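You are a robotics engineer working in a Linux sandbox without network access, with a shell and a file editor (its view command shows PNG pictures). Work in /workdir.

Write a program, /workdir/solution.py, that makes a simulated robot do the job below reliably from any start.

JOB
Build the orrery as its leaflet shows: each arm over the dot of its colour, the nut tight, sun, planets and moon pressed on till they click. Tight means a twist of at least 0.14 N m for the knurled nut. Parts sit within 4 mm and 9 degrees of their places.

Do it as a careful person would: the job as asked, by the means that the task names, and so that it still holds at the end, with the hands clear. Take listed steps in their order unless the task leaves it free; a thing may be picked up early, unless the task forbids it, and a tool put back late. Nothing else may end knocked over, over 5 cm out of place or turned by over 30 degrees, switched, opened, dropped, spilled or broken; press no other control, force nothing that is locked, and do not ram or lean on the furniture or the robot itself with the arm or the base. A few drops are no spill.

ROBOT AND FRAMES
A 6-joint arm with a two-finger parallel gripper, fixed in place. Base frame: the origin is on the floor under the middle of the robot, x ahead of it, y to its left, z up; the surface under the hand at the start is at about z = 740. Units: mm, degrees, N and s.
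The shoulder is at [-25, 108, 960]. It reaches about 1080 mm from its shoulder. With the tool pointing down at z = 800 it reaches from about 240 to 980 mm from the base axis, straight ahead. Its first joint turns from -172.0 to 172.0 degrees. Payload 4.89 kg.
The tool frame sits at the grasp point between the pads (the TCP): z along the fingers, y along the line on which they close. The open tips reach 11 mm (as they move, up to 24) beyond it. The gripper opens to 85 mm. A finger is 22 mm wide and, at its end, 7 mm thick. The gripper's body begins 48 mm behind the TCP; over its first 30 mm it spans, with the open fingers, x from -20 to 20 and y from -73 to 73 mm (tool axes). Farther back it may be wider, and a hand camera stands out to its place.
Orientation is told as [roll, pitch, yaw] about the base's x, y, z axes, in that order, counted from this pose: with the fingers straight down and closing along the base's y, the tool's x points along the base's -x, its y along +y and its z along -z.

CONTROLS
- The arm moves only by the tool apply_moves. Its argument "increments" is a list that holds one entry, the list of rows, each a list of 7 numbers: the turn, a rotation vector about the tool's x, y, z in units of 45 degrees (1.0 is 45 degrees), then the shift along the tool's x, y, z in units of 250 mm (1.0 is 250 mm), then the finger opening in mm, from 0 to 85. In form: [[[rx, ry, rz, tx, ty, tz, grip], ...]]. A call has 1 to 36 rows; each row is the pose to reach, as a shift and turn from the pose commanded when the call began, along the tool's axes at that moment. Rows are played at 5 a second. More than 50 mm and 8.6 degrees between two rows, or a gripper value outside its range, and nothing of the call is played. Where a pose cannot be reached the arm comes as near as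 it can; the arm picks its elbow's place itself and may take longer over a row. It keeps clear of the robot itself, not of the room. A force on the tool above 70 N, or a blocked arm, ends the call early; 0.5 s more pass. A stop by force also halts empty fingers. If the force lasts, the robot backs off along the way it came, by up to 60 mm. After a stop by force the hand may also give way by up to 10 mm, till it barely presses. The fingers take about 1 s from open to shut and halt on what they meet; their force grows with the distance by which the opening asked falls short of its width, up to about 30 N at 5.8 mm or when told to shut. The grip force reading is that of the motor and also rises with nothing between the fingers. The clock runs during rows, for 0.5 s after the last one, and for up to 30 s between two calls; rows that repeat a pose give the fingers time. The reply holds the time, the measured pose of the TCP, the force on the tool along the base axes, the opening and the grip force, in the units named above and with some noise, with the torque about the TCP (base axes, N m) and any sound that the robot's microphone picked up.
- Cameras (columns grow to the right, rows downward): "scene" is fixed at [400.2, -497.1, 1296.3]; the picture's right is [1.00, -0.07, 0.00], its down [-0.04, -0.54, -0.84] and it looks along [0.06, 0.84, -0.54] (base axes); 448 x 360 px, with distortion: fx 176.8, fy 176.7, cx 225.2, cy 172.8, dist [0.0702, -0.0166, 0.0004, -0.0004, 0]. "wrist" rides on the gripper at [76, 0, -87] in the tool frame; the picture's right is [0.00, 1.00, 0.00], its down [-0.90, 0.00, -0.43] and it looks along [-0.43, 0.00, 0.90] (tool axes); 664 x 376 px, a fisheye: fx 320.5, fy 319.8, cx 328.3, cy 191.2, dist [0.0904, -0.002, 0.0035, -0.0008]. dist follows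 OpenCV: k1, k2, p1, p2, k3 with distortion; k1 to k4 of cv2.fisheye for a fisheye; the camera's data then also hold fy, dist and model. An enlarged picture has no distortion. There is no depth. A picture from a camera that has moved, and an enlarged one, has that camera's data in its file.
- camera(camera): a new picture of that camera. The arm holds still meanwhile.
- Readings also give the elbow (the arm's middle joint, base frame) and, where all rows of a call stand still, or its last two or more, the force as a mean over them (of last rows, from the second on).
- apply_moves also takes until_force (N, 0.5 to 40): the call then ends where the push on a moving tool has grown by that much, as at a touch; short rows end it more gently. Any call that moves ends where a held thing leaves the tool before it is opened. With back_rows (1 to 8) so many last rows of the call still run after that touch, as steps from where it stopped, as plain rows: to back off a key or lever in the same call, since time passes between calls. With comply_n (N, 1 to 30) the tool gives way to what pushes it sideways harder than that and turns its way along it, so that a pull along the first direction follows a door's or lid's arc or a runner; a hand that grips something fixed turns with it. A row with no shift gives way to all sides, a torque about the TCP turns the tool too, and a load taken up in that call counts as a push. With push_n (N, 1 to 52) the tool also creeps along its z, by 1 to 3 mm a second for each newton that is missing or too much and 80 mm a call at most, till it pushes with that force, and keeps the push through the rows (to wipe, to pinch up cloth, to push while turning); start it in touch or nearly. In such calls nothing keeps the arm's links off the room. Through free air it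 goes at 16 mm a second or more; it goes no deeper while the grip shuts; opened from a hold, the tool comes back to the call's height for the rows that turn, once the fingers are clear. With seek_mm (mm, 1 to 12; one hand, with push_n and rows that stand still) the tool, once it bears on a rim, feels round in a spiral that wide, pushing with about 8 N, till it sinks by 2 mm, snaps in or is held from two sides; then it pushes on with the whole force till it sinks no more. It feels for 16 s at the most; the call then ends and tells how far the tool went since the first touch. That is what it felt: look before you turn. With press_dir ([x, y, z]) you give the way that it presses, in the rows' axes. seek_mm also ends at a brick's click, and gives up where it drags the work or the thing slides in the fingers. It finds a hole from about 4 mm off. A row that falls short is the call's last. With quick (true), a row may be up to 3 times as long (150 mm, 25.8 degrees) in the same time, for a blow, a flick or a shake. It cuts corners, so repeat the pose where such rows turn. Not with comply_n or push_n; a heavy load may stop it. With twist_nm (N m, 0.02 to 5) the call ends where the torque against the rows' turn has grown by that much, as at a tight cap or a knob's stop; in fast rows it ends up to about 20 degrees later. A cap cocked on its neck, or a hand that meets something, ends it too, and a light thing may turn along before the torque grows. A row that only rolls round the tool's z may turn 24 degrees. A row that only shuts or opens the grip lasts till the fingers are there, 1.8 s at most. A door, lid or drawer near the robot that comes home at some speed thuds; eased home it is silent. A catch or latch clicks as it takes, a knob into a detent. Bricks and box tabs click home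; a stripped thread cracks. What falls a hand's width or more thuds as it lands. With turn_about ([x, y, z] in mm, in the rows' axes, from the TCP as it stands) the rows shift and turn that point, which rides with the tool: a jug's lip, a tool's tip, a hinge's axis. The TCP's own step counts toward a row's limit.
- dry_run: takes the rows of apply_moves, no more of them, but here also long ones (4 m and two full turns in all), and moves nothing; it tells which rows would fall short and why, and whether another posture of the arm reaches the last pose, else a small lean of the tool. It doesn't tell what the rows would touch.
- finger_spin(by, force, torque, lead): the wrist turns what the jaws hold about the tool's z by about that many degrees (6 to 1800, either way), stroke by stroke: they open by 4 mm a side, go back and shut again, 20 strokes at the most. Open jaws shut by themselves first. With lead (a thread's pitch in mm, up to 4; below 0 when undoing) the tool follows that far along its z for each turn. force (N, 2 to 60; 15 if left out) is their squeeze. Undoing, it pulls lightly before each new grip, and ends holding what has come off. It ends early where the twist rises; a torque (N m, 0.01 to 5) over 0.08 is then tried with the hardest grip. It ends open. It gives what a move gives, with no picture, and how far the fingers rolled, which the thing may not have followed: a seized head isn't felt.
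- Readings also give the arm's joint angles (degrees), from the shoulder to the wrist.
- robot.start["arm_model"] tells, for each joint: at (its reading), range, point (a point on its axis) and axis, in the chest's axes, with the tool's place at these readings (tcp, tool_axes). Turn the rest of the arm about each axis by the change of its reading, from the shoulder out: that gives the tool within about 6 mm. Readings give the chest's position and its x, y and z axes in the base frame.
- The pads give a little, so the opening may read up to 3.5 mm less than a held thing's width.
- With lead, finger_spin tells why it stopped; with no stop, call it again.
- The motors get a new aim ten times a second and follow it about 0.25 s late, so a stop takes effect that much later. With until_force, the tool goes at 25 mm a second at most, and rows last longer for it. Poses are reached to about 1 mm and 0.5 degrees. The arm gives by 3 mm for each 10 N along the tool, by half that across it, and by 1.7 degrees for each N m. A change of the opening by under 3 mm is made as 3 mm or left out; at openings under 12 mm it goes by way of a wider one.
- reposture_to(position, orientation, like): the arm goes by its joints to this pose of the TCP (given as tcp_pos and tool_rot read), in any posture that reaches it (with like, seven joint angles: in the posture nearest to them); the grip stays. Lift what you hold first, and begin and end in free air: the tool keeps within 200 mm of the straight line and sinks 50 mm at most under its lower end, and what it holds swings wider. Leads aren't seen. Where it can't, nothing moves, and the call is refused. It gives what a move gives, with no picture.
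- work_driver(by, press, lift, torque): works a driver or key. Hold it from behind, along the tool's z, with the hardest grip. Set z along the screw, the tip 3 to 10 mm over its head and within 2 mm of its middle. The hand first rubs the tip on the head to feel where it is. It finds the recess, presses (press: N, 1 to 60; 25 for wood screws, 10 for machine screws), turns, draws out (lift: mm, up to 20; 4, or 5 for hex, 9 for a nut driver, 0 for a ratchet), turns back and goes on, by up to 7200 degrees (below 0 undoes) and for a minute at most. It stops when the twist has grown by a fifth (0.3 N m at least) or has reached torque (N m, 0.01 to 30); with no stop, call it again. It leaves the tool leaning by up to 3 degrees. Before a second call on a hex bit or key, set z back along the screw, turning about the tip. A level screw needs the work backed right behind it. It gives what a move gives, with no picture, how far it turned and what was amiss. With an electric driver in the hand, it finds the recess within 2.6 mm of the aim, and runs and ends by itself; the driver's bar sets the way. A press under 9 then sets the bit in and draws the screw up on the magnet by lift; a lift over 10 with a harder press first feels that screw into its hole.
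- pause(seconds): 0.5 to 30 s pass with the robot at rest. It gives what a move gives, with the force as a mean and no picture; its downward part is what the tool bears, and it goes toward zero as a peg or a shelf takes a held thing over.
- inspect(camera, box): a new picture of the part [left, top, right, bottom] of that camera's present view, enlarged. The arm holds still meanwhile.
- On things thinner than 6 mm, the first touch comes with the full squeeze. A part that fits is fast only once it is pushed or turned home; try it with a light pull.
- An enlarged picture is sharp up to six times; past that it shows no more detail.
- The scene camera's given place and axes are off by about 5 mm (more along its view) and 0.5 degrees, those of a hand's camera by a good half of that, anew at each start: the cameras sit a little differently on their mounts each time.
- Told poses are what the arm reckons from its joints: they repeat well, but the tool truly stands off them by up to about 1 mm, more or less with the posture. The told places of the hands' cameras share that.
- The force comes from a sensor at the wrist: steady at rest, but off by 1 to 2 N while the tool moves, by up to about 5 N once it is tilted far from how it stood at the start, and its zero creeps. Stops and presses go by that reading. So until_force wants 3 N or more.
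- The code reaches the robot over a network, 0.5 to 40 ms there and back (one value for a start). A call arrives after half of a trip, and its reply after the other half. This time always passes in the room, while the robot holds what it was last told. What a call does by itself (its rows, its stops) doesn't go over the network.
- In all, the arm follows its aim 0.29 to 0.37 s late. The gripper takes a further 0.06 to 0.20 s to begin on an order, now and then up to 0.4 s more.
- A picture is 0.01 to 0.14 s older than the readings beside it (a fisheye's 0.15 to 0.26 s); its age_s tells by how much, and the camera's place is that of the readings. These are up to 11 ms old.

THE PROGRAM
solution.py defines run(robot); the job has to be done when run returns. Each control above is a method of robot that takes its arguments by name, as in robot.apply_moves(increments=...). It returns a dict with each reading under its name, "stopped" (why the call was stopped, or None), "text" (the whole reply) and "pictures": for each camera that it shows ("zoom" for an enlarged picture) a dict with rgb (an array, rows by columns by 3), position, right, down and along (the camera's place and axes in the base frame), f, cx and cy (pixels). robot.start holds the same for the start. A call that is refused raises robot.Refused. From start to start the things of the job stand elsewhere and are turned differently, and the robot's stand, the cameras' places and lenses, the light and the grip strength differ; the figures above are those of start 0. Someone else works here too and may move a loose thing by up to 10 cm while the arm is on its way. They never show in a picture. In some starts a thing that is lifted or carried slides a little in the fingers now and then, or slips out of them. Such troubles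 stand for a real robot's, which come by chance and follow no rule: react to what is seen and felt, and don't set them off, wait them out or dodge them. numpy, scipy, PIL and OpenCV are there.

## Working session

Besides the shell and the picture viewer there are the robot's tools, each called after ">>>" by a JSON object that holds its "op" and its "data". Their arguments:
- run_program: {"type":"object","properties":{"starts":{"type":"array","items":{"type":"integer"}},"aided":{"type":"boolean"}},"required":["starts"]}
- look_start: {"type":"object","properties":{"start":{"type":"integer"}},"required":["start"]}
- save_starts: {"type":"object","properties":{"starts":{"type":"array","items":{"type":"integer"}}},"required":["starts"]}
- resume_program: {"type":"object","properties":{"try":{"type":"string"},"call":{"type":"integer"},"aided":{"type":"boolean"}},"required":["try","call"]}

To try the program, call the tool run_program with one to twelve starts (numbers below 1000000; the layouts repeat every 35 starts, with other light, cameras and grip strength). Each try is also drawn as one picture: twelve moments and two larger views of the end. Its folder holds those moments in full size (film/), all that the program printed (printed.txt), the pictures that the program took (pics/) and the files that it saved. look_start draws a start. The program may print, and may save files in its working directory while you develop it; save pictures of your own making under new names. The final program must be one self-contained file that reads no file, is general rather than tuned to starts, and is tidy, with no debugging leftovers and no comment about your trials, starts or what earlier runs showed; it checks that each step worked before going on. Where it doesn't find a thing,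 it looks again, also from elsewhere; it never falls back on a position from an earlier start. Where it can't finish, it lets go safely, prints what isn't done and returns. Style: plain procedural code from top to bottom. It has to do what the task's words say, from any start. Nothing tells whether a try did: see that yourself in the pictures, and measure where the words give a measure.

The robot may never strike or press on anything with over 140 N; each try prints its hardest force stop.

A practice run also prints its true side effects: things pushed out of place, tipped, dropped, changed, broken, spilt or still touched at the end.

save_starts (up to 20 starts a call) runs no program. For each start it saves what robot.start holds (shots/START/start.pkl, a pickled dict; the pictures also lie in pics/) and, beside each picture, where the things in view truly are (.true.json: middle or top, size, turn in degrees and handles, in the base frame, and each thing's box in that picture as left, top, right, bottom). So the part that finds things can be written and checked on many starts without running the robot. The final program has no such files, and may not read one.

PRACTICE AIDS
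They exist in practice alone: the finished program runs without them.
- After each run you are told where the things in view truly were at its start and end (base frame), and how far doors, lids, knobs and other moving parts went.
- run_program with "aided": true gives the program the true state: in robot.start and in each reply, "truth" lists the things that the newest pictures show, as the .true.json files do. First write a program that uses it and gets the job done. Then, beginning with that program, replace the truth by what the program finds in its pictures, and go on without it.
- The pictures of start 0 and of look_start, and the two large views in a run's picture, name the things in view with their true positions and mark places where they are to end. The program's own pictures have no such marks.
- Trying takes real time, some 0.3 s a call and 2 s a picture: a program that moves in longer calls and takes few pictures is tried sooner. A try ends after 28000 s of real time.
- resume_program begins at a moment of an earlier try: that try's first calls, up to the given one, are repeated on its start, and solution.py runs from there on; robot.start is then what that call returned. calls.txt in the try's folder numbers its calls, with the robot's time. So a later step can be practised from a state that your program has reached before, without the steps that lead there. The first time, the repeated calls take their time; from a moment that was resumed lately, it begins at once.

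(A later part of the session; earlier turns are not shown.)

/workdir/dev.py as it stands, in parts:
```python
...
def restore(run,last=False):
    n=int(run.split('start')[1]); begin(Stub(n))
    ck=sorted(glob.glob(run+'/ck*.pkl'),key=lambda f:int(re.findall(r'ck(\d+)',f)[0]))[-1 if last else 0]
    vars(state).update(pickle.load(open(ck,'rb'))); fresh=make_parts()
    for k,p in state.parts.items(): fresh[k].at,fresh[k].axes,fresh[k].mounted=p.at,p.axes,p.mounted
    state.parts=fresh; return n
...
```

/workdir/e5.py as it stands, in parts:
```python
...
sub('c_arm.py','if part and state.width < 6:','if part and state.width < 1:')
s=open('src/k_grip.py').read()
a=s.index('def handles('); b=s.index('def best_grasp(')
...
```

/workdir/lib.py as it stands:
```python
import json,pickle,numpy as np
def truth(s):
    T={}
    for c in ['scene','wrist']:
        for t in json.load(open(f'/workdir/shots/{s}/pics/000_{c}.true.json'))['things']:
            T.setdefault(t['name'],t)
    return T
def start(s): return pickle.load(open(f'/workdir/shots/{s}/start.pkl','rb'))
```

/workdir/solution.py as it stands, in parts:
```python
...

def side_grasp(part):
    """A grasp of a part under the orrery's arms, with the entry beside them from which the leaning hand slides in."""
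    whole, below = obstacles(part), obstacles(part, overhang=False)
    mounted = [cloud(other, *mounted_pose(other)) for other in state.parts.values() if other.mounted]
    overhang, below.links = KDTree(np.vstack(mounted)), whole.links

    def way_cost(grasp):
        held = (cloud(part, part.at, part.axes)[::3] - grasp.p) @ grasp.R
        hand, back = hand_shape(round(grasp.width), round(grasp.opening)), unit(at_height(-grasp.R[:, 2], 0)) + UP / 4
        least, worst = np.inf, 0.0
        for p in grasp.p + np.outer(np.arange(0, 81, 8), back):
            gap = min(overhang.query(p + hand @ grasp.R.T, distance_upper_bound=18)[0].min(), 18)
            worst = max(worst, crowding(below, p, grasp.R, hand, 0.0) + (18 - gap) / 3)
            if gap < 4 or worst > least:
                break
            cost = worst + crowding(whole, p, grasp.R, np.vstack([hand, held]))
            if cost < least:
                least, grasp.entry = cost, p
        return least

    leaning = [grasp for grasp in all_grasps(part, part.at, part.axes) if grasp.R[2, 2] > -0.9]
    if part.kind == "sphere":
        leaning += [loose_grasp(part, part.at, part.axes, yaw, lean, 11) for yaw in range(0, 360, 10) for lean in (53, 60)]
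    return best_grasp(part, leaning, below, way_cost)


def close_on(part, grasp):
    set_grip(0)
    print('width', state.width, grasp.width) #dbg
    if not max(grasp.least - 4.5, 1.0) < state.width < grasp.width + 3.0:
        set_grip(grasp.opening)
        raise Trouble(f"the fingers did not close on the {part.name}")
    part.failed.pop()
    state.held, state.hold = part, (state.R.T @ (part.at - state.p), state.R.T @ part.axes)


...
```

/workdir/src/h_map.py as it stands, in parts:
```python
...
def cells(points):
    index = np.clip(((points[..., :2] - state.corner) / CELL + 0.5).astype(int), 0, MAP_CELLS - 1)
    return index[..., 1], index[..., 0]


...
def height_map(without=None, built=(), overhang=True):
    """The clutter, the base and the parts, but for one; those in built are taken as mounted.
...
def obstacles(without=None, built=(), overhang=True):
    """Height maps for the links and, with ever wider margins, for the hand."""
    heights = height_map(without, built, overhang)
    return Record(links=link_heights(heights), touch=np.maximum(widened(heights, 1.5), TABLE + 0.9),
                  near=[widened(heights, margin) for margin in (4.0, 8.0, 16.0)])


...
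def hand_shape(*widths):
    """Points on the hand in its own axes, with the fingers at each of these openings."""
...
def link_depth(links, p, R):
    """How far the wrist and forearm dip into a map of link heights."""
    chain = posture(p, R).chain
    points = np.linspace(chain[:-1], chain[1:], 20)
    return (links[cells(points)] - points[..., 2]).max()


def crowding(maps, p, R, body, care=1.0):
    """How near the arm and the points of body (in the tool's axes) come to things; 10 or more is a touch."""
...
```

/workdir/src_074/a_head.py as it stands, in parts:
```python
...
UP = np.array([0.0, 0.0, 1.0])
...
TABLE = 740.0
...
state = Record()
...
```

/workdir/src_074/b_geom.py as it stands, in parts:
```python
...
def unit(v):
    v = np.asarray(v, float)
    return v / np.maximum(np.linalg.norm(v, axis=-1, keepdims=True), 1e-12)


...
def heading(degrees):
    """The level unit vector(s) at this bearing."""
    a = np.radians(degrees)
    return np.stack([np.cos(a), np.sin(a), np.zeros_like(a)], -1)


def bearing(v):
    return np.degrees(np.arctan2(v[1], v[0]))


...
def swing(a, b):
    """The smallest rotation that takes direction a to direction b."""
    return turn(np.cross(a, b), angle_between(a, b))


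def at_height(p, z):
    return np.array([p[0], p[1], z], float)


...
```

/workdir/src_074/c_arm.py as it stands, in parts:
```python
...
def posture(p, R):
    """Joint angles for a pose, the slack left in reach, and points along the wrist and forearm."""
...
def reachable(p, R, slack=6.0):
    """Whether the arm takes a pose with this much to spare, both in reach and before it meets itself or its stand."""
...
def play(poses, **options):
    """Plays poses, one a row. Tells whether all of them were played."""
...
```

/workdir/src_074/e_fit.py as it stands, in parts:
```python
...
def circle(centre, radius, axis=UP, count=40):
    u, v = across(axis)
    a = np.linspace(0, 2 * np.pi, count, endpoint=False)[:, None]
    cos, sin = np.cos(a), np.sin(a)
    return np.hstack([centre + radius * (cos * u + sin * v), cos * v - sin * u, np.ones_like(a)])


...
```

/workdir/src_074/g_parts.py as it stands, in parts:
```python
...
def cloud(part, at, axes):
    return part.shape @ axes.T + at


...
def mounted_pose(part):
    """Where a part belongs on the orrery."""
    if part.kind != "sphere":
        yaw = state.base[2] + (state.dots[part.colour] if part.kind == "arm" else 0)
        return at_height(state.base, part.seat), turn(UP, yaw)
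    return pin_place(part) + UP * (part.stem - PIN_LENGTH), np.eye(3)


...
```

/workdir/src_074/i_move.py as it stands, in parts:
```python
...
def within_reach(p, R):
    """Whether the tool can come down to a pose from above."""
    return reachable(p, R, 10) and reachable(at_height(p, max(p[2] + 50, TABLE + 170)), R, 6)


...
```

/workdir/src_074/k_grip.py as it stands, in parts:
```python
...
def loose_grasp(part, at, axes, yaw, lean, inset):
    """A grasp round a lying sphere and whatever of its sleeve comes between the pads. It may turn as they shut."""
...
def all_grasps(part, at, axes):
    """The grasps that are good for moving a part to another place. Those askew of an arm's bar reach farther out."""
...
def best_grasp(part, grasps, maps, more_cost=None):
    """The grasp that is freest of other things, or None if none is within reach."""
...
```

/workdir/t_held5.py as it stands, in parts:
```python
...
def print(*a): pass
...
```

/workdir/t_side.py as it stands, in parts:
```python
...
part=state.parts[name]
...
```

```bash
cd /workdir && cat > t_side3.py <<'E'
exec(open("dev.py").read())
restore('runs/077_start297'); part=state.parts['moon']
part.at=np.array([840.1,323.6,745.8]); part.axes=swing(UP,-heading(109))
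whole, below = obstacles(part), obstacles(part, overhang=False)
T=KDTree(np.vstack([cloud(o,*mounted_pose(o)) for o in state.parts.values() if o.mounted]))
for lean in (-42,45,53,60,65):
  for yaw in range(0,360,10):
    g=loose_grasp(part,part.at,part.axes,yaw,lean,11); hand=hand_shape(round(g.width),round(g.width+8)); P=g.p+hand@g.R.T
    d=T.query(P)[0]
    if reachable(g.p,g.R): print(lean,yaw,'from %4.0f'%bearing(-g.R[:,2]),'reach',int(within_reach(g.p,g.R)),posture(g.p,g.R).joints.round(),'gap %.1f'%d.min(),hand[d.argmin()].round(),'below %.1f'%crowding(below,g.p,g.R,hand),'links %.0f %.0f'%(link_depth(whole.links,g.p,g.R),link_depth(below.links,g.p,g.R)),'minz %.1f'%(P[:,2].min()-TABLE))
h=height_map(part); im=cv2.applyColorMap(np.clip((h-TABLE)*1.5*(h>0)+20*(h>0),0,255).astype(np.uint8),cv2.COLORMAP_TURBO)
r,c=cells(part.at); cv2.circle(im,(int(c),int(r)),3,(255,255,255),-1)
cv2.imwrite('/tmp/m.png',cv2.resize(im[160:600,140:580][::-1],None,fx=2,fy=2,interpolation=0))
E
python3 t_side3.py
```

```text
-42 0 from -180 reach 1 [ 17.  58.  84. 182. 101.  13.] gap 0.3 [ -3. -46. -28.] below 4.7 links 42 -80 minz 1.5
-42 10 from -170 reach 1 [ 15.  57.  86. 185.  93.   3.] gap 0.6 [-20.  15. -14.] below 8.7 links 43 -78 minz 1.5
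-42 20 from -160 reach 1 [ 12.  56.  87. 185.  85.  -6.] gap 0.5 [ -3. -14. -28.] below 9.3 links 33 -78 minz 1.5
-42 30 from -150 reach 1 [ 10.  56.  88. 184.  77. -15.] gap 0.2 [  34.  -27. -126.] below 20.7 links 31 -58 minz 1.5
-42 40 from -140 reach 1 [  7.  56.  87. 180.  69. -25.] gap 0.2 [  34.  -27. -126.] below 21.0 links 37 -37 minz 1.5
-42 50 from -130 reach 1 [  5.  56.  85. 174.  62. -36.] gap 0.2 [  34.   27. -132.] below 25.3 links 42 -22 minz 1.5
-42 60 from -120 reach 1 [  4.  56.  83. 165.  56. -48.] gap 0.3 [   6.   43. -149.] below 37.8 links 42 -7 minz 1.5
-42 70 from -110 reach 1 [  2.  57.  79. 154.  52. -61.] gap 0.3 [ 90.  17. -99.] below 40.8 links 30 -3 minz 1.4
-42 80 from -100 reach 1 [  2.  58.  74. 142.  49. -74.] gap 0.4 [  78.   17. -118.] below 31.0 links 25 -6 minz 1.4
-42 90 from  -90 reach 1 [  1.  59.  67. 128.  48. -88.] gap 0.3 [  32.  -28. -109.] below 29.6 links 14 -20 minz 1.4
-42 100 from  -80 reach 1 [   2.   62.   58.  113.   49. -101.] gap 0.5 [-20.  17. -14.] below 30.3 links 2 -29 minz 1.3
-42 110 from  -70 reach 1 [   2.   66.   48.   98.   50. -114.] gap 0.4 [-20.  22. -14.] below 31.1 links -24 -46 minz 1.3
-42 120 from  -60 reach 1 [   3.   72.   33.   83.   53. -125.] gap 0.5 [-20.  24. -14.] below 26.1 links -35 -75 minz 1.3
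-42 280 from  100 reach 1 [ 25.  75.  30.  92. 130. 109.] gap 0.4 [ -7. -12. -26.] below 31.8 links -51 -94 minz 1.3
-42 290 from  110 reach 1 [ 25.  70.  43. 109. 132.  97.] gap 0.5 [-13.  -4. -20.] below 30.6 links -38 -145 minz 1.3
-42 300 from  120 reach 1 [ 25.  66.  53. 124. 132.  83.] gap 0.3 [-20. -10. -14.] below 28.4 links -22 -137 minz 1.3
-42 310 from  130 reach 1 [ 25.  64.  61. 138. 130.  70.] gap 0.4 [-20. -17. -14.] below 26.1 links 4 -122 minz 1.3
-42 320 from  140 reach 1 [ 24.  62.  67. 151. 127.  57.] gap 0.6 [ -7.  -6. -26.] below 21.1 links 29 -107 minz 1.3
-42 330 from  150 reach 1 [ 23.  61.  72. 162. 122.  44.] gap 0.5 [-13.  -8. -20.] below 8.3 links 6 -96 minz 1.4
-42 340 from  160 reach 1 [ 21.  60.  77. 170. 116.  33.] gap 0.5 [-20.   9. -14.] below 4.7 links 16 -89 minz 1.5
-42 350 from  170 reach 1 [ 19.  59.  81. 177. 109.  23.] gap 0.5 [ -8. -46. -28.] below 4.6 links 38 -83 minz 1.5
45 100 from  100 reach 1 [ 25.  77.  27.  89. 133. -69.] gap 0.3 [ 20.   4. -14.] below 30.0 links -50 -136 minz 1.3
45 110 from  110 reach 1 [ 26.  71.  42. 107. 135. -82.] gap 0.3 [ 13.   8. -20.] below 29.3 links -51 -136 minz 1.3
45 120 from  120 reach 1 [ 26.  67.  53. 124. 135. -96.] gap 0.1 [ 13.   8. -26.] below 26.8 links -36 -128 minz 1.3
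45 130 from  130 reach 1 [  25.   65.   61.  140.  133. -110.] gap 0.2 [ 13.  -9. -26.] below 25.1 links -9 -111 minz 1.3
45 140 from  140 reach 1 [  25.   63.   67.  154.  130. -124.] gap 0.4 [ 13. -10. -26.] below 20.4 links 7 -96 minz 1.3
45 150 from  150 reach 1 [  23.   62.   73.  165.  125. -136.] gap 0.3 [ 13.   8. -20.] below 6.7 links -85 -85 minz 1.4
45 160 from  160 reach 1 [  22.   61.   77.  175.  118. -148.] gap 0.3 [ 72.  -6. -80.] below 4.5 links 0 -76 minz 1.5
45 170 from  170 reach 1 [  20.   59.   81.  182.  111. -158.] gap 0.4 [ 13.  32. -20.] below 4.4 links 41 -70 minz 1.5
45 180 from  180 reach 1 [  17.   59.   85.  187.  102. -167.] gap 0.3 [ 13.  10. -20.] below 4.4 links 45 -67 minz 1.5
45 210 from -150 reach 1 [  9.  57.  89. 189.  76. 165.] gap 0.2 [ 13.   8. -26.] below 20.4 links 29 -45 minz 1.5
45 220 from -140 reach 1 [  7.  57.  88. 185.  67. 155.] gap 0.3 [  7.   8. -33.] below 9.6 links 45 -24 minz 1.5
45 230 from -130 reach 1 [  5.  57.  86. 178.  60. 144.] gap 0.3 [ 20.  -9. -14.] below 23.7 links 52 -18 minz 1.5
45 240 from -120 reach 1 [  3.  57.  84. 169.  54. 132.] gap 0.2 [-61.  12. -80.] below 28.4 links 51 -13 minz 1.5
45 250 from -110 reach 1 [  2.  57.  80. 157.  49. 119.] gap 0.1 [ -61.  -18. -111.] below 30.1 links 36 -3 minz 1.4
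45 260 from -100 reach 1 [  1.  58.  74. 143.  46. 105.] gap 0.3 [  -3.  -43. -154.] below 28.0 links 34 -7 minz 1.4
45 270 from  -90 reach 1 [  1.  60.  67. 128.  45.  91.] gap 0.2 [  -3.  -43. -154.] below 27.2 links 22 -27 minz 1.4
45 280 from  -80 reach 1 [  1.  63.  58. 112.  46.  77.] gap 0.2 [ 13. -21. -26.] below 28.5 links 8 -41 minz 1.3
45 290 from  -70 reach 1 [ 1. 67. 47. 96. 48. 64.] gap 0.1 [-16. -61. -55.] below 29.4 links -17 -55 minz 1.3
45 300 from  -60 reach 1 [ 2. 74. 31. 80. 51. 53.] gap 0.4 [ 20. -24. -14.] below 23.9 links -36 -90 minz 1.3
53 100 from  100 reach 0 [ 27.  83.  17.  79. 140. -63.] gap 0.8 [ 14.  12. -22.] below 28.0 links -48 -109 minz 1.3
53 110 from  110 reach 1 [ 27.  74.  39. 103. 142. -78.] gap 0.9 [ 14.  11. -22.] below 27.1 links -109 -109 minz 1.3
53 120 from  120 reach 1 [ 27.  70.  52. 125. 143. -94.] gap 0.8 [ 14.  10. -22.] below 25.5 links -103 -103 minz 1.3
53 130 from  130 reach 1 [  27.   67.   60.  144.  141. -111.] gap 0.7 [ 14.  -6. -22.] below 21.2 links -80 -80 minz 1.3
53 140 from  140 reach 1 [  26.   66.   67.  161.  137. -126.] gap 0.8 [ 20.  11. -14.] below 18.3 links -62 -62 minz 1.4
53 150 from  150 reach 1 [  25.   65.   72.  175.  131. -139.] gap 0.8 [ 20.  18. -14.] below 4.2 links -48 -48 minz 1.4
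53 160 from  160 reach 1 [  23.   64.   78.  185.  123. -150.] gap 0.7 [ 20.  25. -14.] below 3.9 links -39 -39 minz 1.5
53 170 from  170 reach 1 [  21.   63.   82.  193.  114. -160.] gap 0.4 [ 14.  39. -23.] below 3.8 links 63 -34 minz 1.5
53 180 from  180 reach 1 [  18.   62.   86.  199.  104. -169.] gap 0.4 [ 14.  33. -23.] below 3.9 links 66 -30 minz 1.5
53 210 from -150 reach 1 [  9.  60.  90. 201.  73. 167.] gap 0.4 [ 14.  14. -23.] below 19.3 links 33 -8 minz 1.5
53 220 from -140 reach 1 [  6.  60.  89. 197.  63. 158.] gap 0.3 [  7.   8. -33.] below 44.4 links 67 15 minz 1.5
53 230 from -130 reach 1 [  3.  60.  88. 190.  54. 147.] gap 0.4 [  38.  -20. -166.] below 62.4 links 81 18 minz 1.5
53 240 from -120 reach 1 [  1.  60.  85. 179.  47. 135.] gap 0.0 [-38.  12. -99.] below 37.3 links 75 8 minz 1.5
53 250 from -110 reach 1 [ -0.  60.  81. 165.  41. 121.] gap 0.3 [ -61.   18. -111.] below 31.8 links 59 -8 minz 1.4
53 260 from -100 reach 1 [ -1.  60.  76. 148.  38. 105.] gap 0.3 [  -9.  -37. -200.] below 27.5 links 57 -40 minz 1.4
53 270 from  -90 reach 1 [ -1.  61.  68. 128.  37.  88.] gap 0.5 [  7. -24. -39.] below 26.0 links 35 -82 minz 1.3
53 280 from  -80 reach 1 [ -1.  65.  58. 108.  38.  72.] gap 0.6 [ 14. -22. -22.] below 26.5 links 33 -45 minz 1.3
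53 290 from  -70 reach 1 [-0. 70. 43. 88. 41. 58.] gap 0.6 [ 14. -34. -22.] below 27.6 links 17 -70 minz 1.3
53 300 from  -60 reach 0 [ 1. 79. 22. 68. 46. 47.] gap 0.4 [  32.  -28. -137.] below 23.2 links -13 -95 minz 1.3
60 110 from  110 reach 1 [ 28.  77.  35.  98. 149. -73.] gap 0.2 [ 20.   4. -20.] below 26.0 links -82 -82 minz 1.3
60 120 from  120 reach 1 [ 29.  72.  50. 125. 150. -93.] gap 0.5 [ 20.  -5. -20.] below 23.9 links -78 -78 minz 1.3
60 130 from  130 reach 1 [  28.   71.   59.  149.  148. -112.] gap 0.3 [ 20.  -6. -20.] below 19.6 links -49 -49 minz 1.3
60 140 from  140 reach 1 [  28.   70.   65.  168.  143. -130.] gap 0.7 [ 20.  -8. -20.] below 7.6 links -27 -27 minz 1.4
60 150 from  150 reach 1 [  26.   69.   71.  184.  136. -143.] gap 0.7 [ 20.  -8. -20.] below 3.9 links -13 -13 minz 1.4
60 160 from  160 reach 1 [  24.   68.   76.  195.  127. -154.] gap 1.4 [ 20.  -9. -20.] below 3.7 links -5 -5 minz 1.4
60 170 from  170 reach 1 [  22.   66.   81.  203.  117. -163.] gap 1.6 [ 20.  32. -20.] below 3.6 links 21 0 minz 1.5
60 180 from  180 reach 1 [  19.   65.   85.  209.  106. -170.] gap 0.6 [ 20.  26. -20.] below 7.7 links 80 3 minz 1.5
60 210 from -150 reach 1 [  8.  63.  90. 212.  71. 169.] gap 0.3 [-16.  64. -81.] below 92.9 links 52 25 minz 1.4
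60 220 from -140 reach 1 [  5.  63.  89. 207.  60. 160.] gap 0.5 [ -36.   24. -172.] below 271.0 links 89 47 minz 1.5
60 230 from -130 reach 1 [  2.  63.  87. 200.  50. 151.] gap 0.4 [ -38.   12. -111.] below 345.8 links 99 53 minz 1.4
60 240 from -120 reach 1 [ -0.  63.  85. 189.  41. 139.] gap 0.3 [ -38.    6. -111.] below 244.2 links 88 43 minz 1.4
60 250 from -110 reach 1 [ -2.  63.  81. 173.  35. 124.] gap 0.1 [ -38.   18. -111.] below 116.5 links 75 26 minz 1.4
60 260 from -100 reach 1 [ -2.  62.  76. 152.  31. 105.] gap 0.2 [ -7. -26. -73.] below 34.4 links 67 -10 minz 1.4
60 270 from  -90 reach 1 [ -3.  63.  68. 127.  30.  85.] gap 0.3 [  7. -28. -50.] below 29.8 links 60 -61 minz 1.3
60 280 from  -80 reach 1 [ -2.  66.  56. 102.  32.  67.] gap 0.4 [  42.    8. -132.] below 28.6 links 60 -29 minz 1.3
60 290 from  -70 reach 1 [-1. 73. 39. 80. 36. 52.] gap 0.9 [  3. -61. -48.] below 27.2 links 43 -43 minz 1.3
65 110 from  110 reach 1 [ 29.  79.  32.  93. 153. -69.] gap 2.2 [ 20.   4. -20.] below 25.5 links -62 -62 minz 0.1
65 120 from  120 reach 1 [ 29.  74.  49. 124. 155. -91.] gap 2.2 [ 20.   5. -20.] below 23.3 links -60 -60 minz 0.1
65 130 from  130 reach 1 [  29.   73.   57.  153.  153. -114.] gap 2.8 [ 20.   6. -20.] below 18.6 links -25 -25 minz 0.1
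65 140 from  140 reach 1 [  28.   73.   63.  174.  147. -133.] gap 3.8 [ 20.  -8. -20.] below 17.4 links -0 -0 minz 0.1
65 150 from  150 reach 1 [  27.   72.   69.  190.  139. -147.] gap 4.3 [ 20.  -8. -20.] below 34.9 links 14 14 minz 0.1
65 160 from  160 reach 1 [  25.   71.   74.  202.  130. -157.] gap 4.5 [ 20.  -9. -14.] below 64.0 links 21 21 minz 0.1
65 170 from  170 reach 1 [  22.   69.   80.  210.  119. -165.] gap 4.2 [ 20.  32. -14.] below 88.0 links 25 25 minz 0.1
65 180 from  180 reach 1 [  19.   68.   84.  216.  107. -172.] gap 1.9 [ 20.  32. -20.] below 100.8 links 27 27 minz 0.1
65 210 from -150 reach 1 [  7.  66.  89. 219.  70. 170.] gap 0.3 [ 13.  31. -38.] below 363.4 links 73 55 minz 0.1
65 220 from -140 reach 1 [  4.  66.  88. 215.  58. 163.] gap 0.3 [ -9.  45. -88.] below 618.0 links 109 72 minz 0.1
65 230 from -130 reach 1 [  1.  66.  86. 207.  47. 154.] gap 0.3 [ -27.   33. -126.] below 743.5 links 120 79 minz 0.1
65 240 from -120 reach 1 [ -1.  66.  83. 196.  38. 143.] gap 0.2 [ -9.  11. -86.] below 600.3 links 95 70 minz 0.1
65 250 from -110 reach 1 [ -3.  66.  80. 179.  30. 127.] gap 0.4 [ 13.  -8. -38.] below 364.6 links 75 52 minz 0.1
65 260 from -100 reach 1 [ -3.  65.  76. 155.  26. 106.] gap 0.4 [ -9. -29. -86.] below 66.7 links 67 12 minz 0.1
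65 270 from  -90 reach 1 [ -3.  65.  68. 125.  25.  82.] gap 0.3 [  7. -28. -53.] below 42.1 links 72 -42 minz 0.1
65 280 from  -80 reach 1 [-3. 68. 55. 97. 28. 61.] gap 0.6 [ -42.  -11. -194.] below 36.5 links 80 -5 minz 0.1
65 290 from  -70 reach 1 [-2. 76. 35. 72. 33. 46.] gap 0.5 [  25.  -35. -109.] below 28.3 links 58 -32 minz 0.1
```

View /tmp/m.png

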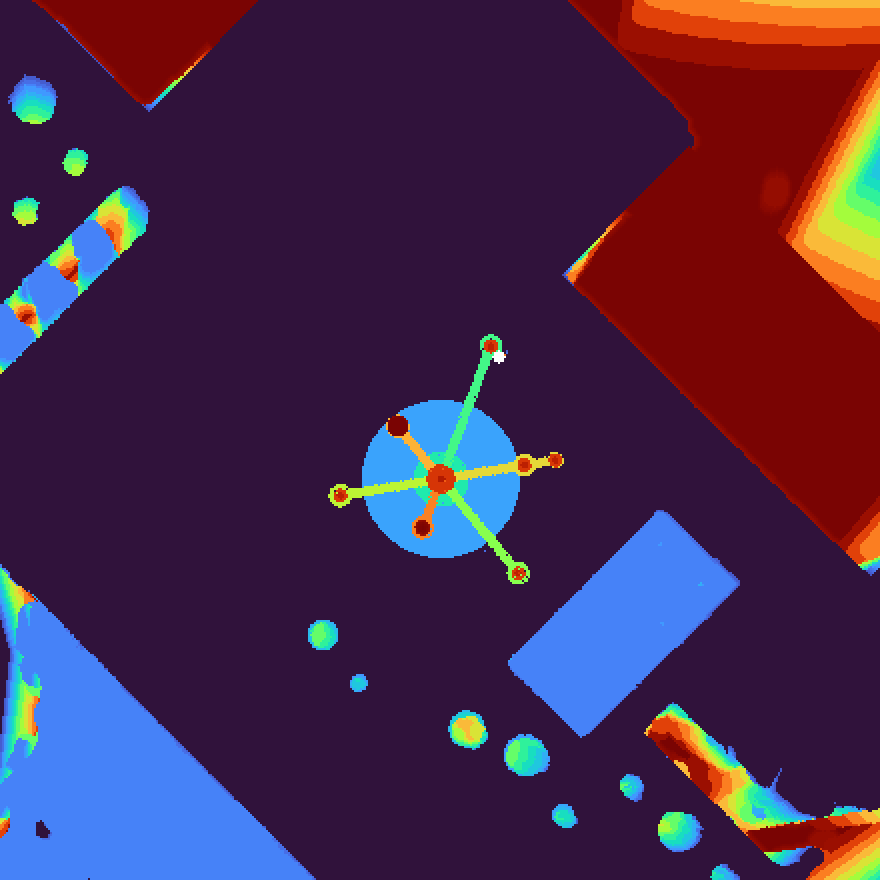

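```bash
cd /workdir && PYTHONPATH=. python3 - <<'E'
from ed import sub
s=open('src/k_grip.py').read()
a=s.index('def side_grasp'); b=s.index('def close_on')
s=s[:a]+'''def side_grasp(part):
    """A grasp of a part under the orrery's arms, with the entry beside them from which the leaning hand slides in.

    On the last of its way the hand may nudge an arm, which gives by its play.
    """
    whole, below = obstacles(part), obstacles(part, overhang=False)
    mounted = [cloud(other, *mounted_pose(other)) for other in state.parts.values() if other.mounted]
    overhang, below.links = KDTree(np.vstack(mounted)), whole.links

    def way_cost(grasp):
        hand = hand_shape(round(grasp.width), round(grasp.opening))
        laden = np.vstack([hand, (cloud(part, part.at, part.axes)[::3] - grasp.p) @ grasp.R])
        way = grasp.p + np.outer(np.arange(0, 85, 6), unit(at_height(-grasp.R[:, 2], 0)) + UP / 10)
        least, worst = np.inf, 0.0
        for i, p in enumerate(way):
            gap = min(overhang.query(way[max(i, 2)] + hand @ grasp.R.T, distance_upper_bound=20)[0].min(), 20)
            worst = max(worst, crowding(below, p, grasp.R, hand, 0.0) + (20 - gap) / 2)
            if gap < 3.5 or worst > least:
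                break
            cost = worst + crowding(whole, p, grasp.R, laden)
            if cost < least:
                least, grasp.entry = cost, p
        return least

    grasps = [grasp for grasp in all_grasps(part, part.at, part.axes) if grasp.R[2, 2] > -0.97]
    if part.kind == "sphere":
        grasps += [loose_grasp(part, part.at, part.axes, yaw, lean, 11)
                   for yaw in range(0, 360, 10) for lean in (53, 60)]
    return best_grasp(part, grasps, below, way_cost)


'''+s[b:]
open('src/k_grip.py','w').write(s)
E
cat > t_side4.py <<'E'
exec(open("dev.py").read())
restore('runs/077_start297'); part=state.parts['moon']
part.at=np.array([840.1,323.6,745.8]); part.axes=swing(UP,-heading(109))
s=side_grasp(part); print(s.cost,s.p,s.entry,np.degrees(np.arcsin(s.R[2,0])),bearing(-s.R[:,2]),s.width,s.opening)
E
python3 t_side4.py
export OMP_NUM_THREADS=1; (timeout 400 python3 t_side.py moon 1 60 > /tmp/a.txt 2>&1 &  timeout 400 python3 t_side.py 'orange planet' 2 60 > /tmp/b.txt 2>&1; wait); cat /tmp/a.txt /tmp/b.txt; python3 build.py /tmp/mm.py
```

```text
15.299773837484917 [828.16 333.21 763.08] [777.41 351.68 768.48] 59.99999999999996 160.0 21.89882425376539 32.89882425376539
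base [644.09 356.57  14.65]
r 127 a 342  direct 1000.0 easy   20.8 side    8.7 out 36 lean -15 0.2s 0.5s
r  94 a 271  direct 1000.0 easy   22.9 side   32.8 out 60 lean 53 0.2s 2.0s
r 123 a  48  direct  427.8 easy   29.4 side   16.6 out 24 lean 15 0.2s 0.7s
r 111 a 175  direct  303.7 easy   44.6 side    2.2 out 36 lean -42 0.2s 0.4s
r 111 a  58  direct 1000.0 easy   34.2 side   54.4 out 48 lean 60 0.2s 1.1s
r 127 a  42  direct  597.0 easy   11.4 side   18.5 out 12 lean -15 0.2s 0.6s
r  95 a 190  direct  200.7 easy   74.8 side   29.7 out 60 lean 60 0.2s 1.0s
r  96 a 231  direct   24.0 easy   21.1 side   33.7 out 6 lean -30 0.2s 2.0s
r 127 a 184  direct   31.5 easy   11.2 side    2.1 out 30 lean -42 0.2s 0.4s
r 102 a 295  direct  104.3 easy   58.8 side   14.2 out 42 lean 45 0.2s 0.4s
r 146 a  69  direct  254.3 easy   22.3 side    4.3 out 18 lean -42 0.2s 0.6s
r 105 a  29  direct  158.1 easy   19.3 side 1000.0  0.2s 1.3s
r 111 a   3  direct  315.2 easy   93.0 side   12.4 out 78 lean -42 0.2s 0.8s
r 158 a  54  direct  383.4 easy   44.3 side   24.2 out 42 lean 45 0.2s 0.7s
r  94 a 242  direct   30.2 easy   23.3 side   36.4 out 12 lean -30 0.2s 2.6s
r 148 a 319  direct  265.0 easy   23.6 side   62.6 out 18 lean -15 0.2s 0.4s
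r 149 a  23  direct   47.0 easy   12.8 side    9.9 out 78 lean 53 0.2s 0.4s
r 139 a  64  direct   64.0 easy   76.1 side    2.9 out 36 lean 53 0.2s 0.5s
r  99 a 228  direct   55.6 easy   10.2 side   15.3 out 6 lean -30 0.2s 0.4s
r  97 a  93  direct  248.1 easy   18.3 side    5.3 out 18 lean 60 0.2s 0.3s
r 139 a  46  direct  195.5 easy   19.9 side  102.7 out 6 lean 15 0.2s 0.8s
r 132 a 302  direct  239.5 easy  158.7 side  155.3 out 66 lean 53 0.3s 1.0s
r  99 a  73  direct   52.7 easy   33.9 side   33.4 out 24 lean 60 0.2s 1.6s
r 150 a  45  direct  350.4 easy   22.7 side   59.8 out 6 lean 15 0.2s 0.8s
r 106 a 356  direct  176.4 easy   88.3 side   20.9 out 84 lean -42 0.2s 0.9s
r 118 a 181  direct  287.9 easy   42.5 side    1.7 out 30 lean -42 0.3s 0.4s
r 126 a 350  direct  178.8 easy   21.8 side    6.4 out 66 lean -30 0.3s 0.6s
base [644.09 356.57  14.65]
r 105 a  20  direct   25.9 easy   22.2 side   38.1 out 12 lean -15 0.2s 1.1s
r 119 a  67  direct  159.7 easy   40.3 side    3.6 out 36 lean 53 0.2s 0.6s
r 127 a 321  direct  111.3 easy   21.9 side  204.6 out 42 lean 30 0.2s 1.3s
r 114 a 333  direct  116.6 easy   22.7 side   35.0 out 54 lean -30 0.2s 0.9s
r 106 a 318  direct  132.4 easy   36.5 side  141.7 out 66 lean 30 0.2s 1.3s
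r 122 a 321  direct  147.4 easy   23.6 side  119.0 out 42 lean 15 0.2s 1.0s
r  99 a  14  direct  308.8 easy   38.0 side   70.2 out 18 lean -30 0.2s 1.2s
r 123 a 323  direct   86.5 easy   22.2 side   95.1 out 48 lean 15 0.2s 1.0s
r 118 a 351  direct  319.5 easy   10.3 side    8.0 out 36 lean -30 0.2s 0.7s
r 104 a  65  direct  145.5 easy   28.1 side   40.1 out 42 lean 53 0.2s 1.2s
r 100 a   7  direct  283.5 easy   86.5 side   48.8 out 84 lean 53 0.2s 1.2s
r 126 a 347  direct  181.2 easy   19.2 side    5.9 out 48 lean -30 0.2s 0.6s
r 112 a 334  direct   39.7 easy   22.8 side   41.3 out 66 lean -15 0.2s 1.0s
r  93 a 107  direct  145.3 easy   10.3 side    9.5 out 18 lean -30 0.3s 0.3s
r 148 a  40  direct 1000.0 easy   19.5 side   64.5 out 0 lean 15 0.2s 0.7s
r 128 a   2  direct 1000.0 easy   39.5 side   32.2 out 84 lean 53 0.2s 1.1s
r 106 a 159  direct   21.1 easy   10.1 side    5.0 out 30 lean -42 0.3s 0.6s
r 157 a  21  direct 1000.0 easy   28.3 side   41.8 out 84 lean 53 0.3s 0.5s
r 105 a 164  direct  214.0 easy   26.7 side    5.0 out 42 lean -42 0.3s 0.4s
r  96 a 352  direct  281.8 easy   77.0 side   41.1 out 84 lean -42 0.2s 1.1s
r  98 a  92  direct  102.6 easy   19.8 side    6.7 out 18 lean 60 0.3s 0.4s
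r 158 a  16  direct   63.3 easy   28.1 side   11.2 out 66 lean 53 0.3s 0.4s
r 148 a  42  direct 1000.0 easy   21.2 side   59.5 out 6 lean 15 0.2s 0.8s
r 157 a  55  direct   95.6 easy   25.0 side   10.7 out 36 lean -30 0.2s 0.6s
```

>>> {"op": "resume_program", "data": {"try": "074_start297", "call": 520, "aided": true}}

```text
start 297: the program ran to its end; ended at 1636 s after 109 calls; force stops 0; side effects: none; picture: runs/078_start297/film.png
truly, at the start (base frame, mm): orrery base middle [782.0, 202.0, 812.0], turned -51.0 degrees; gear wheel middle [769.0, 20.0, 745.0], turned 159.0 degrees; purple arm middle [734.0, 374.0, 786.0], turned 44.0 degrees; orange arm middle [633.0, 376.0, 780.0], turned 55.0 degrees; red arm middle [558.0, 428.0, 774.0], turned 62.0 degrees; blue arm middle [613.0, 143.0, 768.0], turned 144.0 degrees; green arm middle [851.0, 399.0, 762.0], turned 38.0 degrees; black arm middle [620.0, 251.0, 756.0], turned -161.0 degrees; purple planet middle [1060.0, 178.0, 755.0], turned -15.0 degrees; orange planet middle [905.0, 140.0, 753.0], turned -43.0 degrees; red planet middle [719.0, 43.0, 747.0], turned -105.0 degrees; blue planet middle [1051.0, 26.0, 749.0], turned 147.0 degrees; white moon middle [836.0, 72.0, 746.0], turned 146.0 degrees; green planet middle [874.0, 297.0, 748.0], turned -145.0 degrees; black planet middle [975.0, 269.0, 746.0], turned 35.0 degrees; knurled nut middle [928.0, 284.0, 746.0], turned 138.0 degrees
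truly, at the end (base frame, mm): orrery base middle [782.0, 202.0, 812.0], turned -51.0 degrees; gear wheel middle [782.0, 202.0, 785.0], turned 66.0 degrees; purple arm middle [807.0, 267.0, 835.0], turned 69.0 degrees; orange arm middle [820.0, 155.0, 841.0], turned -51.0 degrees; red arm middle [734.0, 194.0, 849.0], turned -171.0 degrees; blue arm middle [837.0, 211.0, 852.0], turned 9.0 degrees; green arm middle [761.0, 228.0, 860.0], turned 129.0 degrees; black arm middle [772.0, 179.0, 866.0], turned -113.0 degrees; purple planet middle [865.0, -75.0, 755.0], turned -55.0 degrees; orange planet middle [661.0, 46.0, 759.0], turned 57.0 degrees; red planet middle [698.0, -3.0, 753.0], turned 154.0 degrees; blue planet middle [903.0, -136.0, 755.0], turned 169.0 degrees; white moon middle [898.0, 220.0, 881.0], turned 81.0 degrees; green planet middle [739.0, 255.0, 888.0], turned 115.0 degrees; black planet middle [761.0, 154.0, 886.0], turned 149.0 degrees; knurled nut middle [782.0, 202.0, 869.0], turned 31.0 degrees
2 T dropped [([839.0, 328.0, 746.0], 87, 19.0), ([807.0, 267.0, 835.0], 1, 69.0), ([782.0, 202.0, 812.0], 0, -51.0)]
107 T after [([898.0, 220.0, 881.0], 2, 81.0), ([807.0, 267.0, 835.0], 1, 69.0), ([782.0, 202.0, 812.0], 0, -51.0)]
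```

```bash
cd /workdir && cut -c1-200 runs/078_start297/log.txt
```

```text
2 T dropped [([839.0, 328.0, 746.0], 87, 19.0), ([807.0, 267.0, 835.0], 1, 69.0), ([782.0, 202.0, 812.0], 0, -51.0)]
34 survey moon [840.2 324.5 745.4]
34 survey blue planet [ 904.2 -133.5  760.5]
34 survey red planet [700.2  -1.5 758.2]
34 survey orange planet [664.2  46.5 764.5]
34 survey purple planet [866.2 -73.5 760.9]
34 survey sun [808.2 -47.5 767.2]
41 see moon 0.38 [845.7 205.2 747.3] 124.89
41 see moon not there [896.7 221.4 740. ]
53 see moon 0.75 [840.  323.8 745.4] 97.56
53 ready? moon lying 308.4 10.8
53 take moon cost 10.8 lean 60 25.22 [836.1 337.9 763.1] [817.6 388.6 768.5]
57 width 11.20 14.22
59 set down moon cost 1.4 [614.2 334.5 745.7]
63 touch [-0.4 -0.7  0. ]
69 see moon 0.89 [613.4 334.5 744.9] 89.79
69 ready? moon lying 1.4 1000.0
69 take moon cost 1.4 lean 52 23.00 [612.7 322.5 765.1] 
72 width 11.90 12.00
73 set down moon cost 0.0 [626.2 322.5 755.6]
76 held fits [49.9 85.1 71.2 47.4]
76 see held 0.85 [-1.3  0.6 -0.9] [-0.6  2.   0.8]
76 slid 1.62 0.09
78 touch [-0.5 -0.1  0. ]
83 see moon 0.86 [624.8 322.7 755.1] 0.00
83 ready? moon  0.7 1000.0
83 take moon cost 0.7 lean 0 23.00 [624.8 322.7 774.8] 
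86 width 11.50 12.00
87 mount plan moon 0.69
91 see pin 0.71 [ 0.2  0.5 -1.7]
94 held fits [91.1 91.1 78.5 71.7]
94 see held 0.93 [-1.7  0.6  2.1] [-1.9  0.6  0. ]
94 slid 0.12 2.69
94 pin again 0.94 [ 0.6 -0.2 -0. ]
96 sink 5 -6.56 [ 1.4  2.4 -0.1]
96 on pin [ 0.6 -0.1 -9.6] [ 1.4  2.4 -0.1] 
97 rocked [  1.3  -0.1 -13.4] [2.2 2.4 5.5] 
98 eased [  0.8  -0.  -12.1] [2.3 2.4 3. ] 
104 heard snap
104 lean 14 [ 3.8 -0.7 -4.9] [ 0.9  3.2 10.6] snap
105 press 14 [ 3.9 -1.3 -5.7] [ 2.8  3.2 12.4] snap 4.36 0.00
107 T after [([898.0, 220.0, 881.0], 2, 81.0), ([807.0, 267.0, 835.0], 1, 69.0), ([782.0, 202.0, 812.0], 0, -51.0)]
```

```bash
cd /workdir && cat > t_slides.py <<'E'
import glob,re,numpy as np,collections
np.set_printoptions(precision=1,suppress=True,linewidth=200)
def vec(s): return [np.array(x.split(),float) for x in re.findall(r'\[([^\]]*)\]',s)]
N=collections.Counter(); P=collections.defaultdict(list)
for f in sorted(glob.glob('runs/*/log.txt')):
    L=open(f).read().splitlines(); name=None; pin=False
    for i,l in enumerate(L):
        m=re.match(r'\d+ take (.*) cost .* lean (\d+)',l)
        if m: name,lean,pin=m.group(1),int(m.group(2)),False
        if ' see pin' in l or ' see dial' in l: pin=True
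        if ' see held' in l and pin and name:
            v=vec(l); pin=False
            if len(v)<2: continue
            k='sphere' if 'planet' in name or name in('sun','moon') else 'ring'
            perp=v[0]@[0.82,0,0.58]; N[k]+=1; P[k].append(perp)
            on=[x[x.index('on pin'):][:32] for x in L[i:i+8] if ' on pin' in x]
            if abs(perp)>(0.9 if k=='sphere' else 1.5): print(f[5:18],name,lean,l.split()[3],v[0],v[1],'perp %.1f'%perp,on[:1])
print(N); 
for k in P: print(k,np.percentile(P[k],[2,10,25,50,75,90,98]).round(2))
E
python3 t_slides.py | tail -70
```

```text
018_start3/lo blue arm 0 1.00 [ 0.6 -0.4  2.4] [1.1 0.1 0.9] perp 1.9 []
019_start13/l orange planet 0 1.00 [ 0.3 -0.3  1.8] [0.2 0.2 0. ] perp 1.3 ['on pin [  0.4  -1.  -10. ] [ 0.7']
022_start0/lo green planet 0 0.98 [ 1.3 -0.1 -0.2] [ 0.1 -0.2  0. ] perp 1.0 ['on pin [-1.2  0.9 -8.6] [-1.2  0']
022_start0/lo blue planet 0 1.00 [ 0.1 -0.1  1.5] [ 0.2  0.2 -0. ] perp 1.0 ['on pin [ 0.5 -0.4 -6.1] [-0.2 -0']
022_start0/lo orange planet 0 0.97 [ 0.9 -0.1  1.1] [-0.4 -0.1 -0. ] perp 1.4 ['on pin [ 0.4 -0.4 -9. ] [-0.  -0']
022_start13/l purple arm 24 0.74 [ 4.7 -1.2 -3.3] [8.5 3.9 1.1] perp 1.9 []
022_start13/l black planet 0 0.90 [0.9 1.  0.3] [ 0.3 -0.4  0. ] perp 0.9 ['on pin [ 0.3 -0.1 -8.8] [ 0.8 -0']
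024_start1/lo orange arm 24 1.00 [-1.2  0.2 -1.1] [0.3 0.4 0.1] perp -1.6 []
024_start1/lo black arm 0 0.98 [-1.3  0.1 -1.2] [ 0.1  0.2 -0.4] perp -1.8 []
024_start1/lo orange planet 0 1.00 [-1.6  0.   0.1] [-0.3  0.2  0. ] perp -1.3 ['on pin [ 0.5  0.2 -4.4] [1.1 0. ']
024_start1/lo purple planet 0 0.98 [-1.3 -0.1 -0.1] [-0.6 -0.5 -0. ] perp -1.1 ['on pin [ 0.3  1.3 -5.9] [0.9 1.6']
024_start24/l red planet 0 1.00 [-1.1  0.5 -0. ] [ 0.3 -0.1 -0. ] perp -0.9 ['on pin [ 0.1  0.1 -5. ] [ 0.3 -0']
024_start24/l orange planet 0 1.00 [-0.9 -0.2 -0.5] [-1.3  0.2 -0. ] perp -1.0 ['on pin [ 0.3 -0.9 -8.2] [ 0.8 -0']
024_start4/lo red arm 0 1.00 [-0.5  0.4 -1.9] [ 0.1  0.3 -0.1] perp -1.5 []
024_start4/lo black arm 0 1.00 [-1.3  0.6 -1.3] [ 0.3  0.3 -0.7] perp -1.8 []
024_start4/lo purple planet 0 1.00 [-2.2  1.1 -0.2] [ 2.1 -0.6 -0. ] perp -1.9 ['on pin [ 0.4  0.5 -8.3] [ 0.5 -0']
024_start4/lo sun 0 1.00 [-1.6 -0.  -0.4] [-2.   0.1  0. ] perp -1.5 ['on pin [ 0.2  0.  -9.5] [ 0.4 -0']
024_start5/lo nut 0 0.98 [0.6 0.1 2.5] [0.6 0.7 0.3] perp 1.9 []
024_start5/lo blue planet 0 1.00 [-1.1  0.9  0. ] [-0.1 -0.  -0. ] perp -0.9 ['on pin [ 0.6  0.  -6.8] [0.7 0.7']
024_start6/lo red planet 0 1.00 [-1.6 -0.8  0.5] [-1.9  0.1 -0. ] perp -1.0 ['on pin [ 0.2 -0.3 -4.4] [ 0.3 -0']
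024_start6/lo sun 0 0.97 [-1.3  0.8  0.2] [0.1 0.1 0. ] perp -1.0 ['on pin [-0.3 -0.7 -6.3] [ 0.3 -0']
025_start22/l orange arm 24 1.00 [-1.4  0.  -1.3] [ 0.2  0.6 -0.1] perp -1.9 []
025_start22/l red arm 0 1.00 [-1.8 -0.2 -0.9] [ 0.1  0.8 -0.3] perp -2.0 []
025_start22/l red arm 24 1.00 [-1.5  0.2 -1.2] [ 0.2  0.3 -0.1] perp -1.9 []
025_start22/l red arm 24 1.00 [-1.3 -0.5 -1.9] [0.2 0.4 0.1] perp -2.2 []
025_start30/l orange arm 24 1.00 [-1.   1.4 -1.2] [ 0.1  0.4 -0.1] perp -1.5 []
025_start34/l orange arm 24 0.97 [-1.2 -0.3 -1.4] [-0.   0.2 -0.1] perp -1.8 []
025_start34/l black planet 0 0.94 [-1.1 -0.1 -0.2] [ -0. -30.  -0.] perp -1.0 ['on pin [ 0.3  0.1 -9.2] [-1.  -1']
025_start34/l blue planet 0 1.00 [-2.   0.5  1.2] [-0.1  0.6 -0. ] perp -0.9 ['on pin [ 0.7  0.1 -5.4] [ 0.7 -0']
025_start34/l orange planet 0 1.00 [-1.7  0.3 -0.5] [0.1 0.2 0. ] perp -1.7 ['on pin [ 0.4 -0.9 -7.2] [ 1.4 -1']
026_start12/l black planet 0 0.98 [-1.4  0.9  0.1] [ 0.6  0.5 -0. ] perp -1.1 ['on pin [-0.7  0.2 -5.8] [-0.2 -0']
026_start12/l green planet 0 0.98 [-1.4  0.8  0.2] [1.  0.3 0. ] perp -1.0 ['on pin [ 0.2  0.5 -6.2] [-1.1  0']
026_start12/l orange planet 0 0.98 [-1.8  0.3 -0. ] [-0.4  0.2  0. ] perp -1.5 ['on pin [ 1.1 -1.3 -6.2] [ 1.4 -1']
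026_start12/l purple planet 0 0.95 [-0.3  0.9 -1.3] [ 1.  -1.1  0. ] perp -1.0 ['on pin [ 0.4 -0.3 -7.8] [-0.3 -0']
026_start14/l green planet 0 0.71 [1.7 0.7 3.3] [ 1.5  1.6 -0. ] perp 3.3 ['on pin [-0.8  0.3 -3.1] [0.2 0.7']
026_start14/l sun 0 1.00 [0.9 0.5 0.3] [ 0.4 -0.3 -0. ] perp 0.9 ['on pin [ 0.1  0.6 -9. ] [1.3 0.1']
026_start8/lo blue arm 12 1.00 [-1.6 -0.9 -0.5] [0.1 0.2 0.1] perp -1.6 []
026_start8/lo blue planet 0 0.89 [-1.8  0.1  0.6] [ 0.2  0.4 -0. ] perp -1.1 ['on pin [-0.4  0.6 -7.1] [2.  0.7']
026_start9/lo blue planet 0 1.00 [-1.2  0.2  0.1] [-2.1  0.2  0. ] perp -0.9 ['on pin [-0.7 -0.1 -6.6] [-0.4 -0']
027_start13/l red arm 12 0.98 [1.6 0.4 0.9] [0.4 0.3 0.1] perp 1.8 []
027_start30/l orange planet 0 0.97 [-1.3  0.4 -0. ] [-0.2  0.1  0. ] perp -1.1 ['on pin [ 0.5 -0.6 -9.3] [1.1 0.7']
027_start5/lo purple arm 24 1.00 [1.6 0.1 0.8] [ 2.7  0.6 -2.6] perp 1.8 []
027_start5/lo blue planet 0 1.00 [-1.1  0.9 -0.1] [-0.1  0.2 -0. ] perp -1.0 ['on pin [ 0.2 -0.  -7.3] [0.5 0.8']
027_start5/lo red planet 0 1.00 [-1.1  0.4  0. ] [-0.6 -0.1 -0. ] perp -0.9 ['on pin [-0.2 -0.1 -7.7] [0.4 0.5']
027_start7/lo sun 0 1.00 [-1.4  0.1 -0.1] [-0.1  0.2 -0. ] perp -1.2 ['on pin [ 0.5  0.3 -4.7] [ 0.  -0']
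028_start1/lo orange arm 24 1.00 [-1.8 -0.3 -1.3] [0.2 0.5 0.1] perp -2.2 []
028_start1/lo moon 0 0.97 [-1.2 -0.  -0.3] [ 0.1 -0.1 -0. ] perp -1.2 ['on pin [-0.4  0.1 -4.2] [1.3 0.5']
028_start1/lo blue planet 0 1.00 [-1.4 -0.  -0.2] [-0.5  0.5  0. ] perp -1.3 ['on pin [ 0.2 -0.  -3.9] [1.1 0.5']
028_start1/lo orange planet 0 0.98 [-1.5 -0.   0.3] [-1.3  0.1  0. ] perp -1.1 ['on pin [ 0.7  0.3 -4.4] [1.1 0.3']
028_start1/lo sun 0 1.00 [-1.3 -0.2 -0.8] [-1.   0.1  0. ] perp -1.5 ['on pin [-0.2  0.1 -4.5] [0.9 0.8']
028_start22/l purple planet 0 1.00 [-1.6  0.1  0.4] [ 2.2 -1.1 -0.1] perp -1.1 ['on pin [ 0.   0.1 -5.1] [0.4 0.4']
028_start4/lo black planet 0 0.94 [-1.6  0.5  0.5] [-0.4  0.   0. ] perp -1.0 ['on pin [ 0.7 -0.2 -6.4] [ 1.  -0']
028_start4/lo green planet 0 0.98 [-1.9  0.6  0.7] [ 0.5  0.1 -0. ] perp -1.2 ['on pin [ 0.1 -0.2 -9.1] [ 0.5 -0']
028_start4/lo moon 18 0.98 [-1.2  0.3 -0.3] [-6.6 -0.3 -1.9] perp -1.2 ['on pin [ 0.   0.2 -9.5] [ 0.2 -1']
028_start4/lo purple planet 0 0.92 [ 0.1  0.8 -1.9] [ 2.  -1.9 -0.2] perp -1.0 ['on pin [-0.5 -0.  -7.2] [ 0.2 -0']
028_start4/lo sun 0 0.95 [-0.9  0.6 -0.5] [-3.1  0.7  0. ] perp -1.0 ['on pin [ 0.5 -0.1 -9.5] [ 0.4 -0']
028_start6/lo green planet 0 1.00 [-2.  -0.1  1.2] [-1.9  0.2  0. ] perp -0.9 ['on pin [-0.3  0.1 -6.5] [0.2 0. ']
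028_start6/lo moon 0 0.94 [-0.3  0.2 -1.2] [-0.3 -0.4  0. ] perp -0.9 ['on pin [ 0.1 -0.1 -7.7] [0.3 0.2']
028_start6/lo purple planet 18 0.97 [-1.8  0.2  0.1] [-0.5  0.3  0.3] perp -1.4 ['on pin [ 0.3 -0.2 -8.1] [ 1.  -0']
028_start6/lo sun 0 1.00 [-1.2  0.6  0.1] [-0.3  0.1  0. ] perp -0.9 ['on pin [-0.3 -0.3 -4.2] [0.3 0.1']
073_start259/ red planet 0 0.98 [-0.1  0.3 -1.5] [ 2.5  0.  -0. ] perp -1.0 ['on pin [-0.6 -0.  -3.3] [-0.6 -1']
Counter({'ring': 365, 'sphere': 332})
ring [-1.7 -0.9 -0.6 -0.2  0.2  0.6  1.4]
sphere [-1.3 -0.9 -0.6 -0.1  0.2  0.5  0.9]
```

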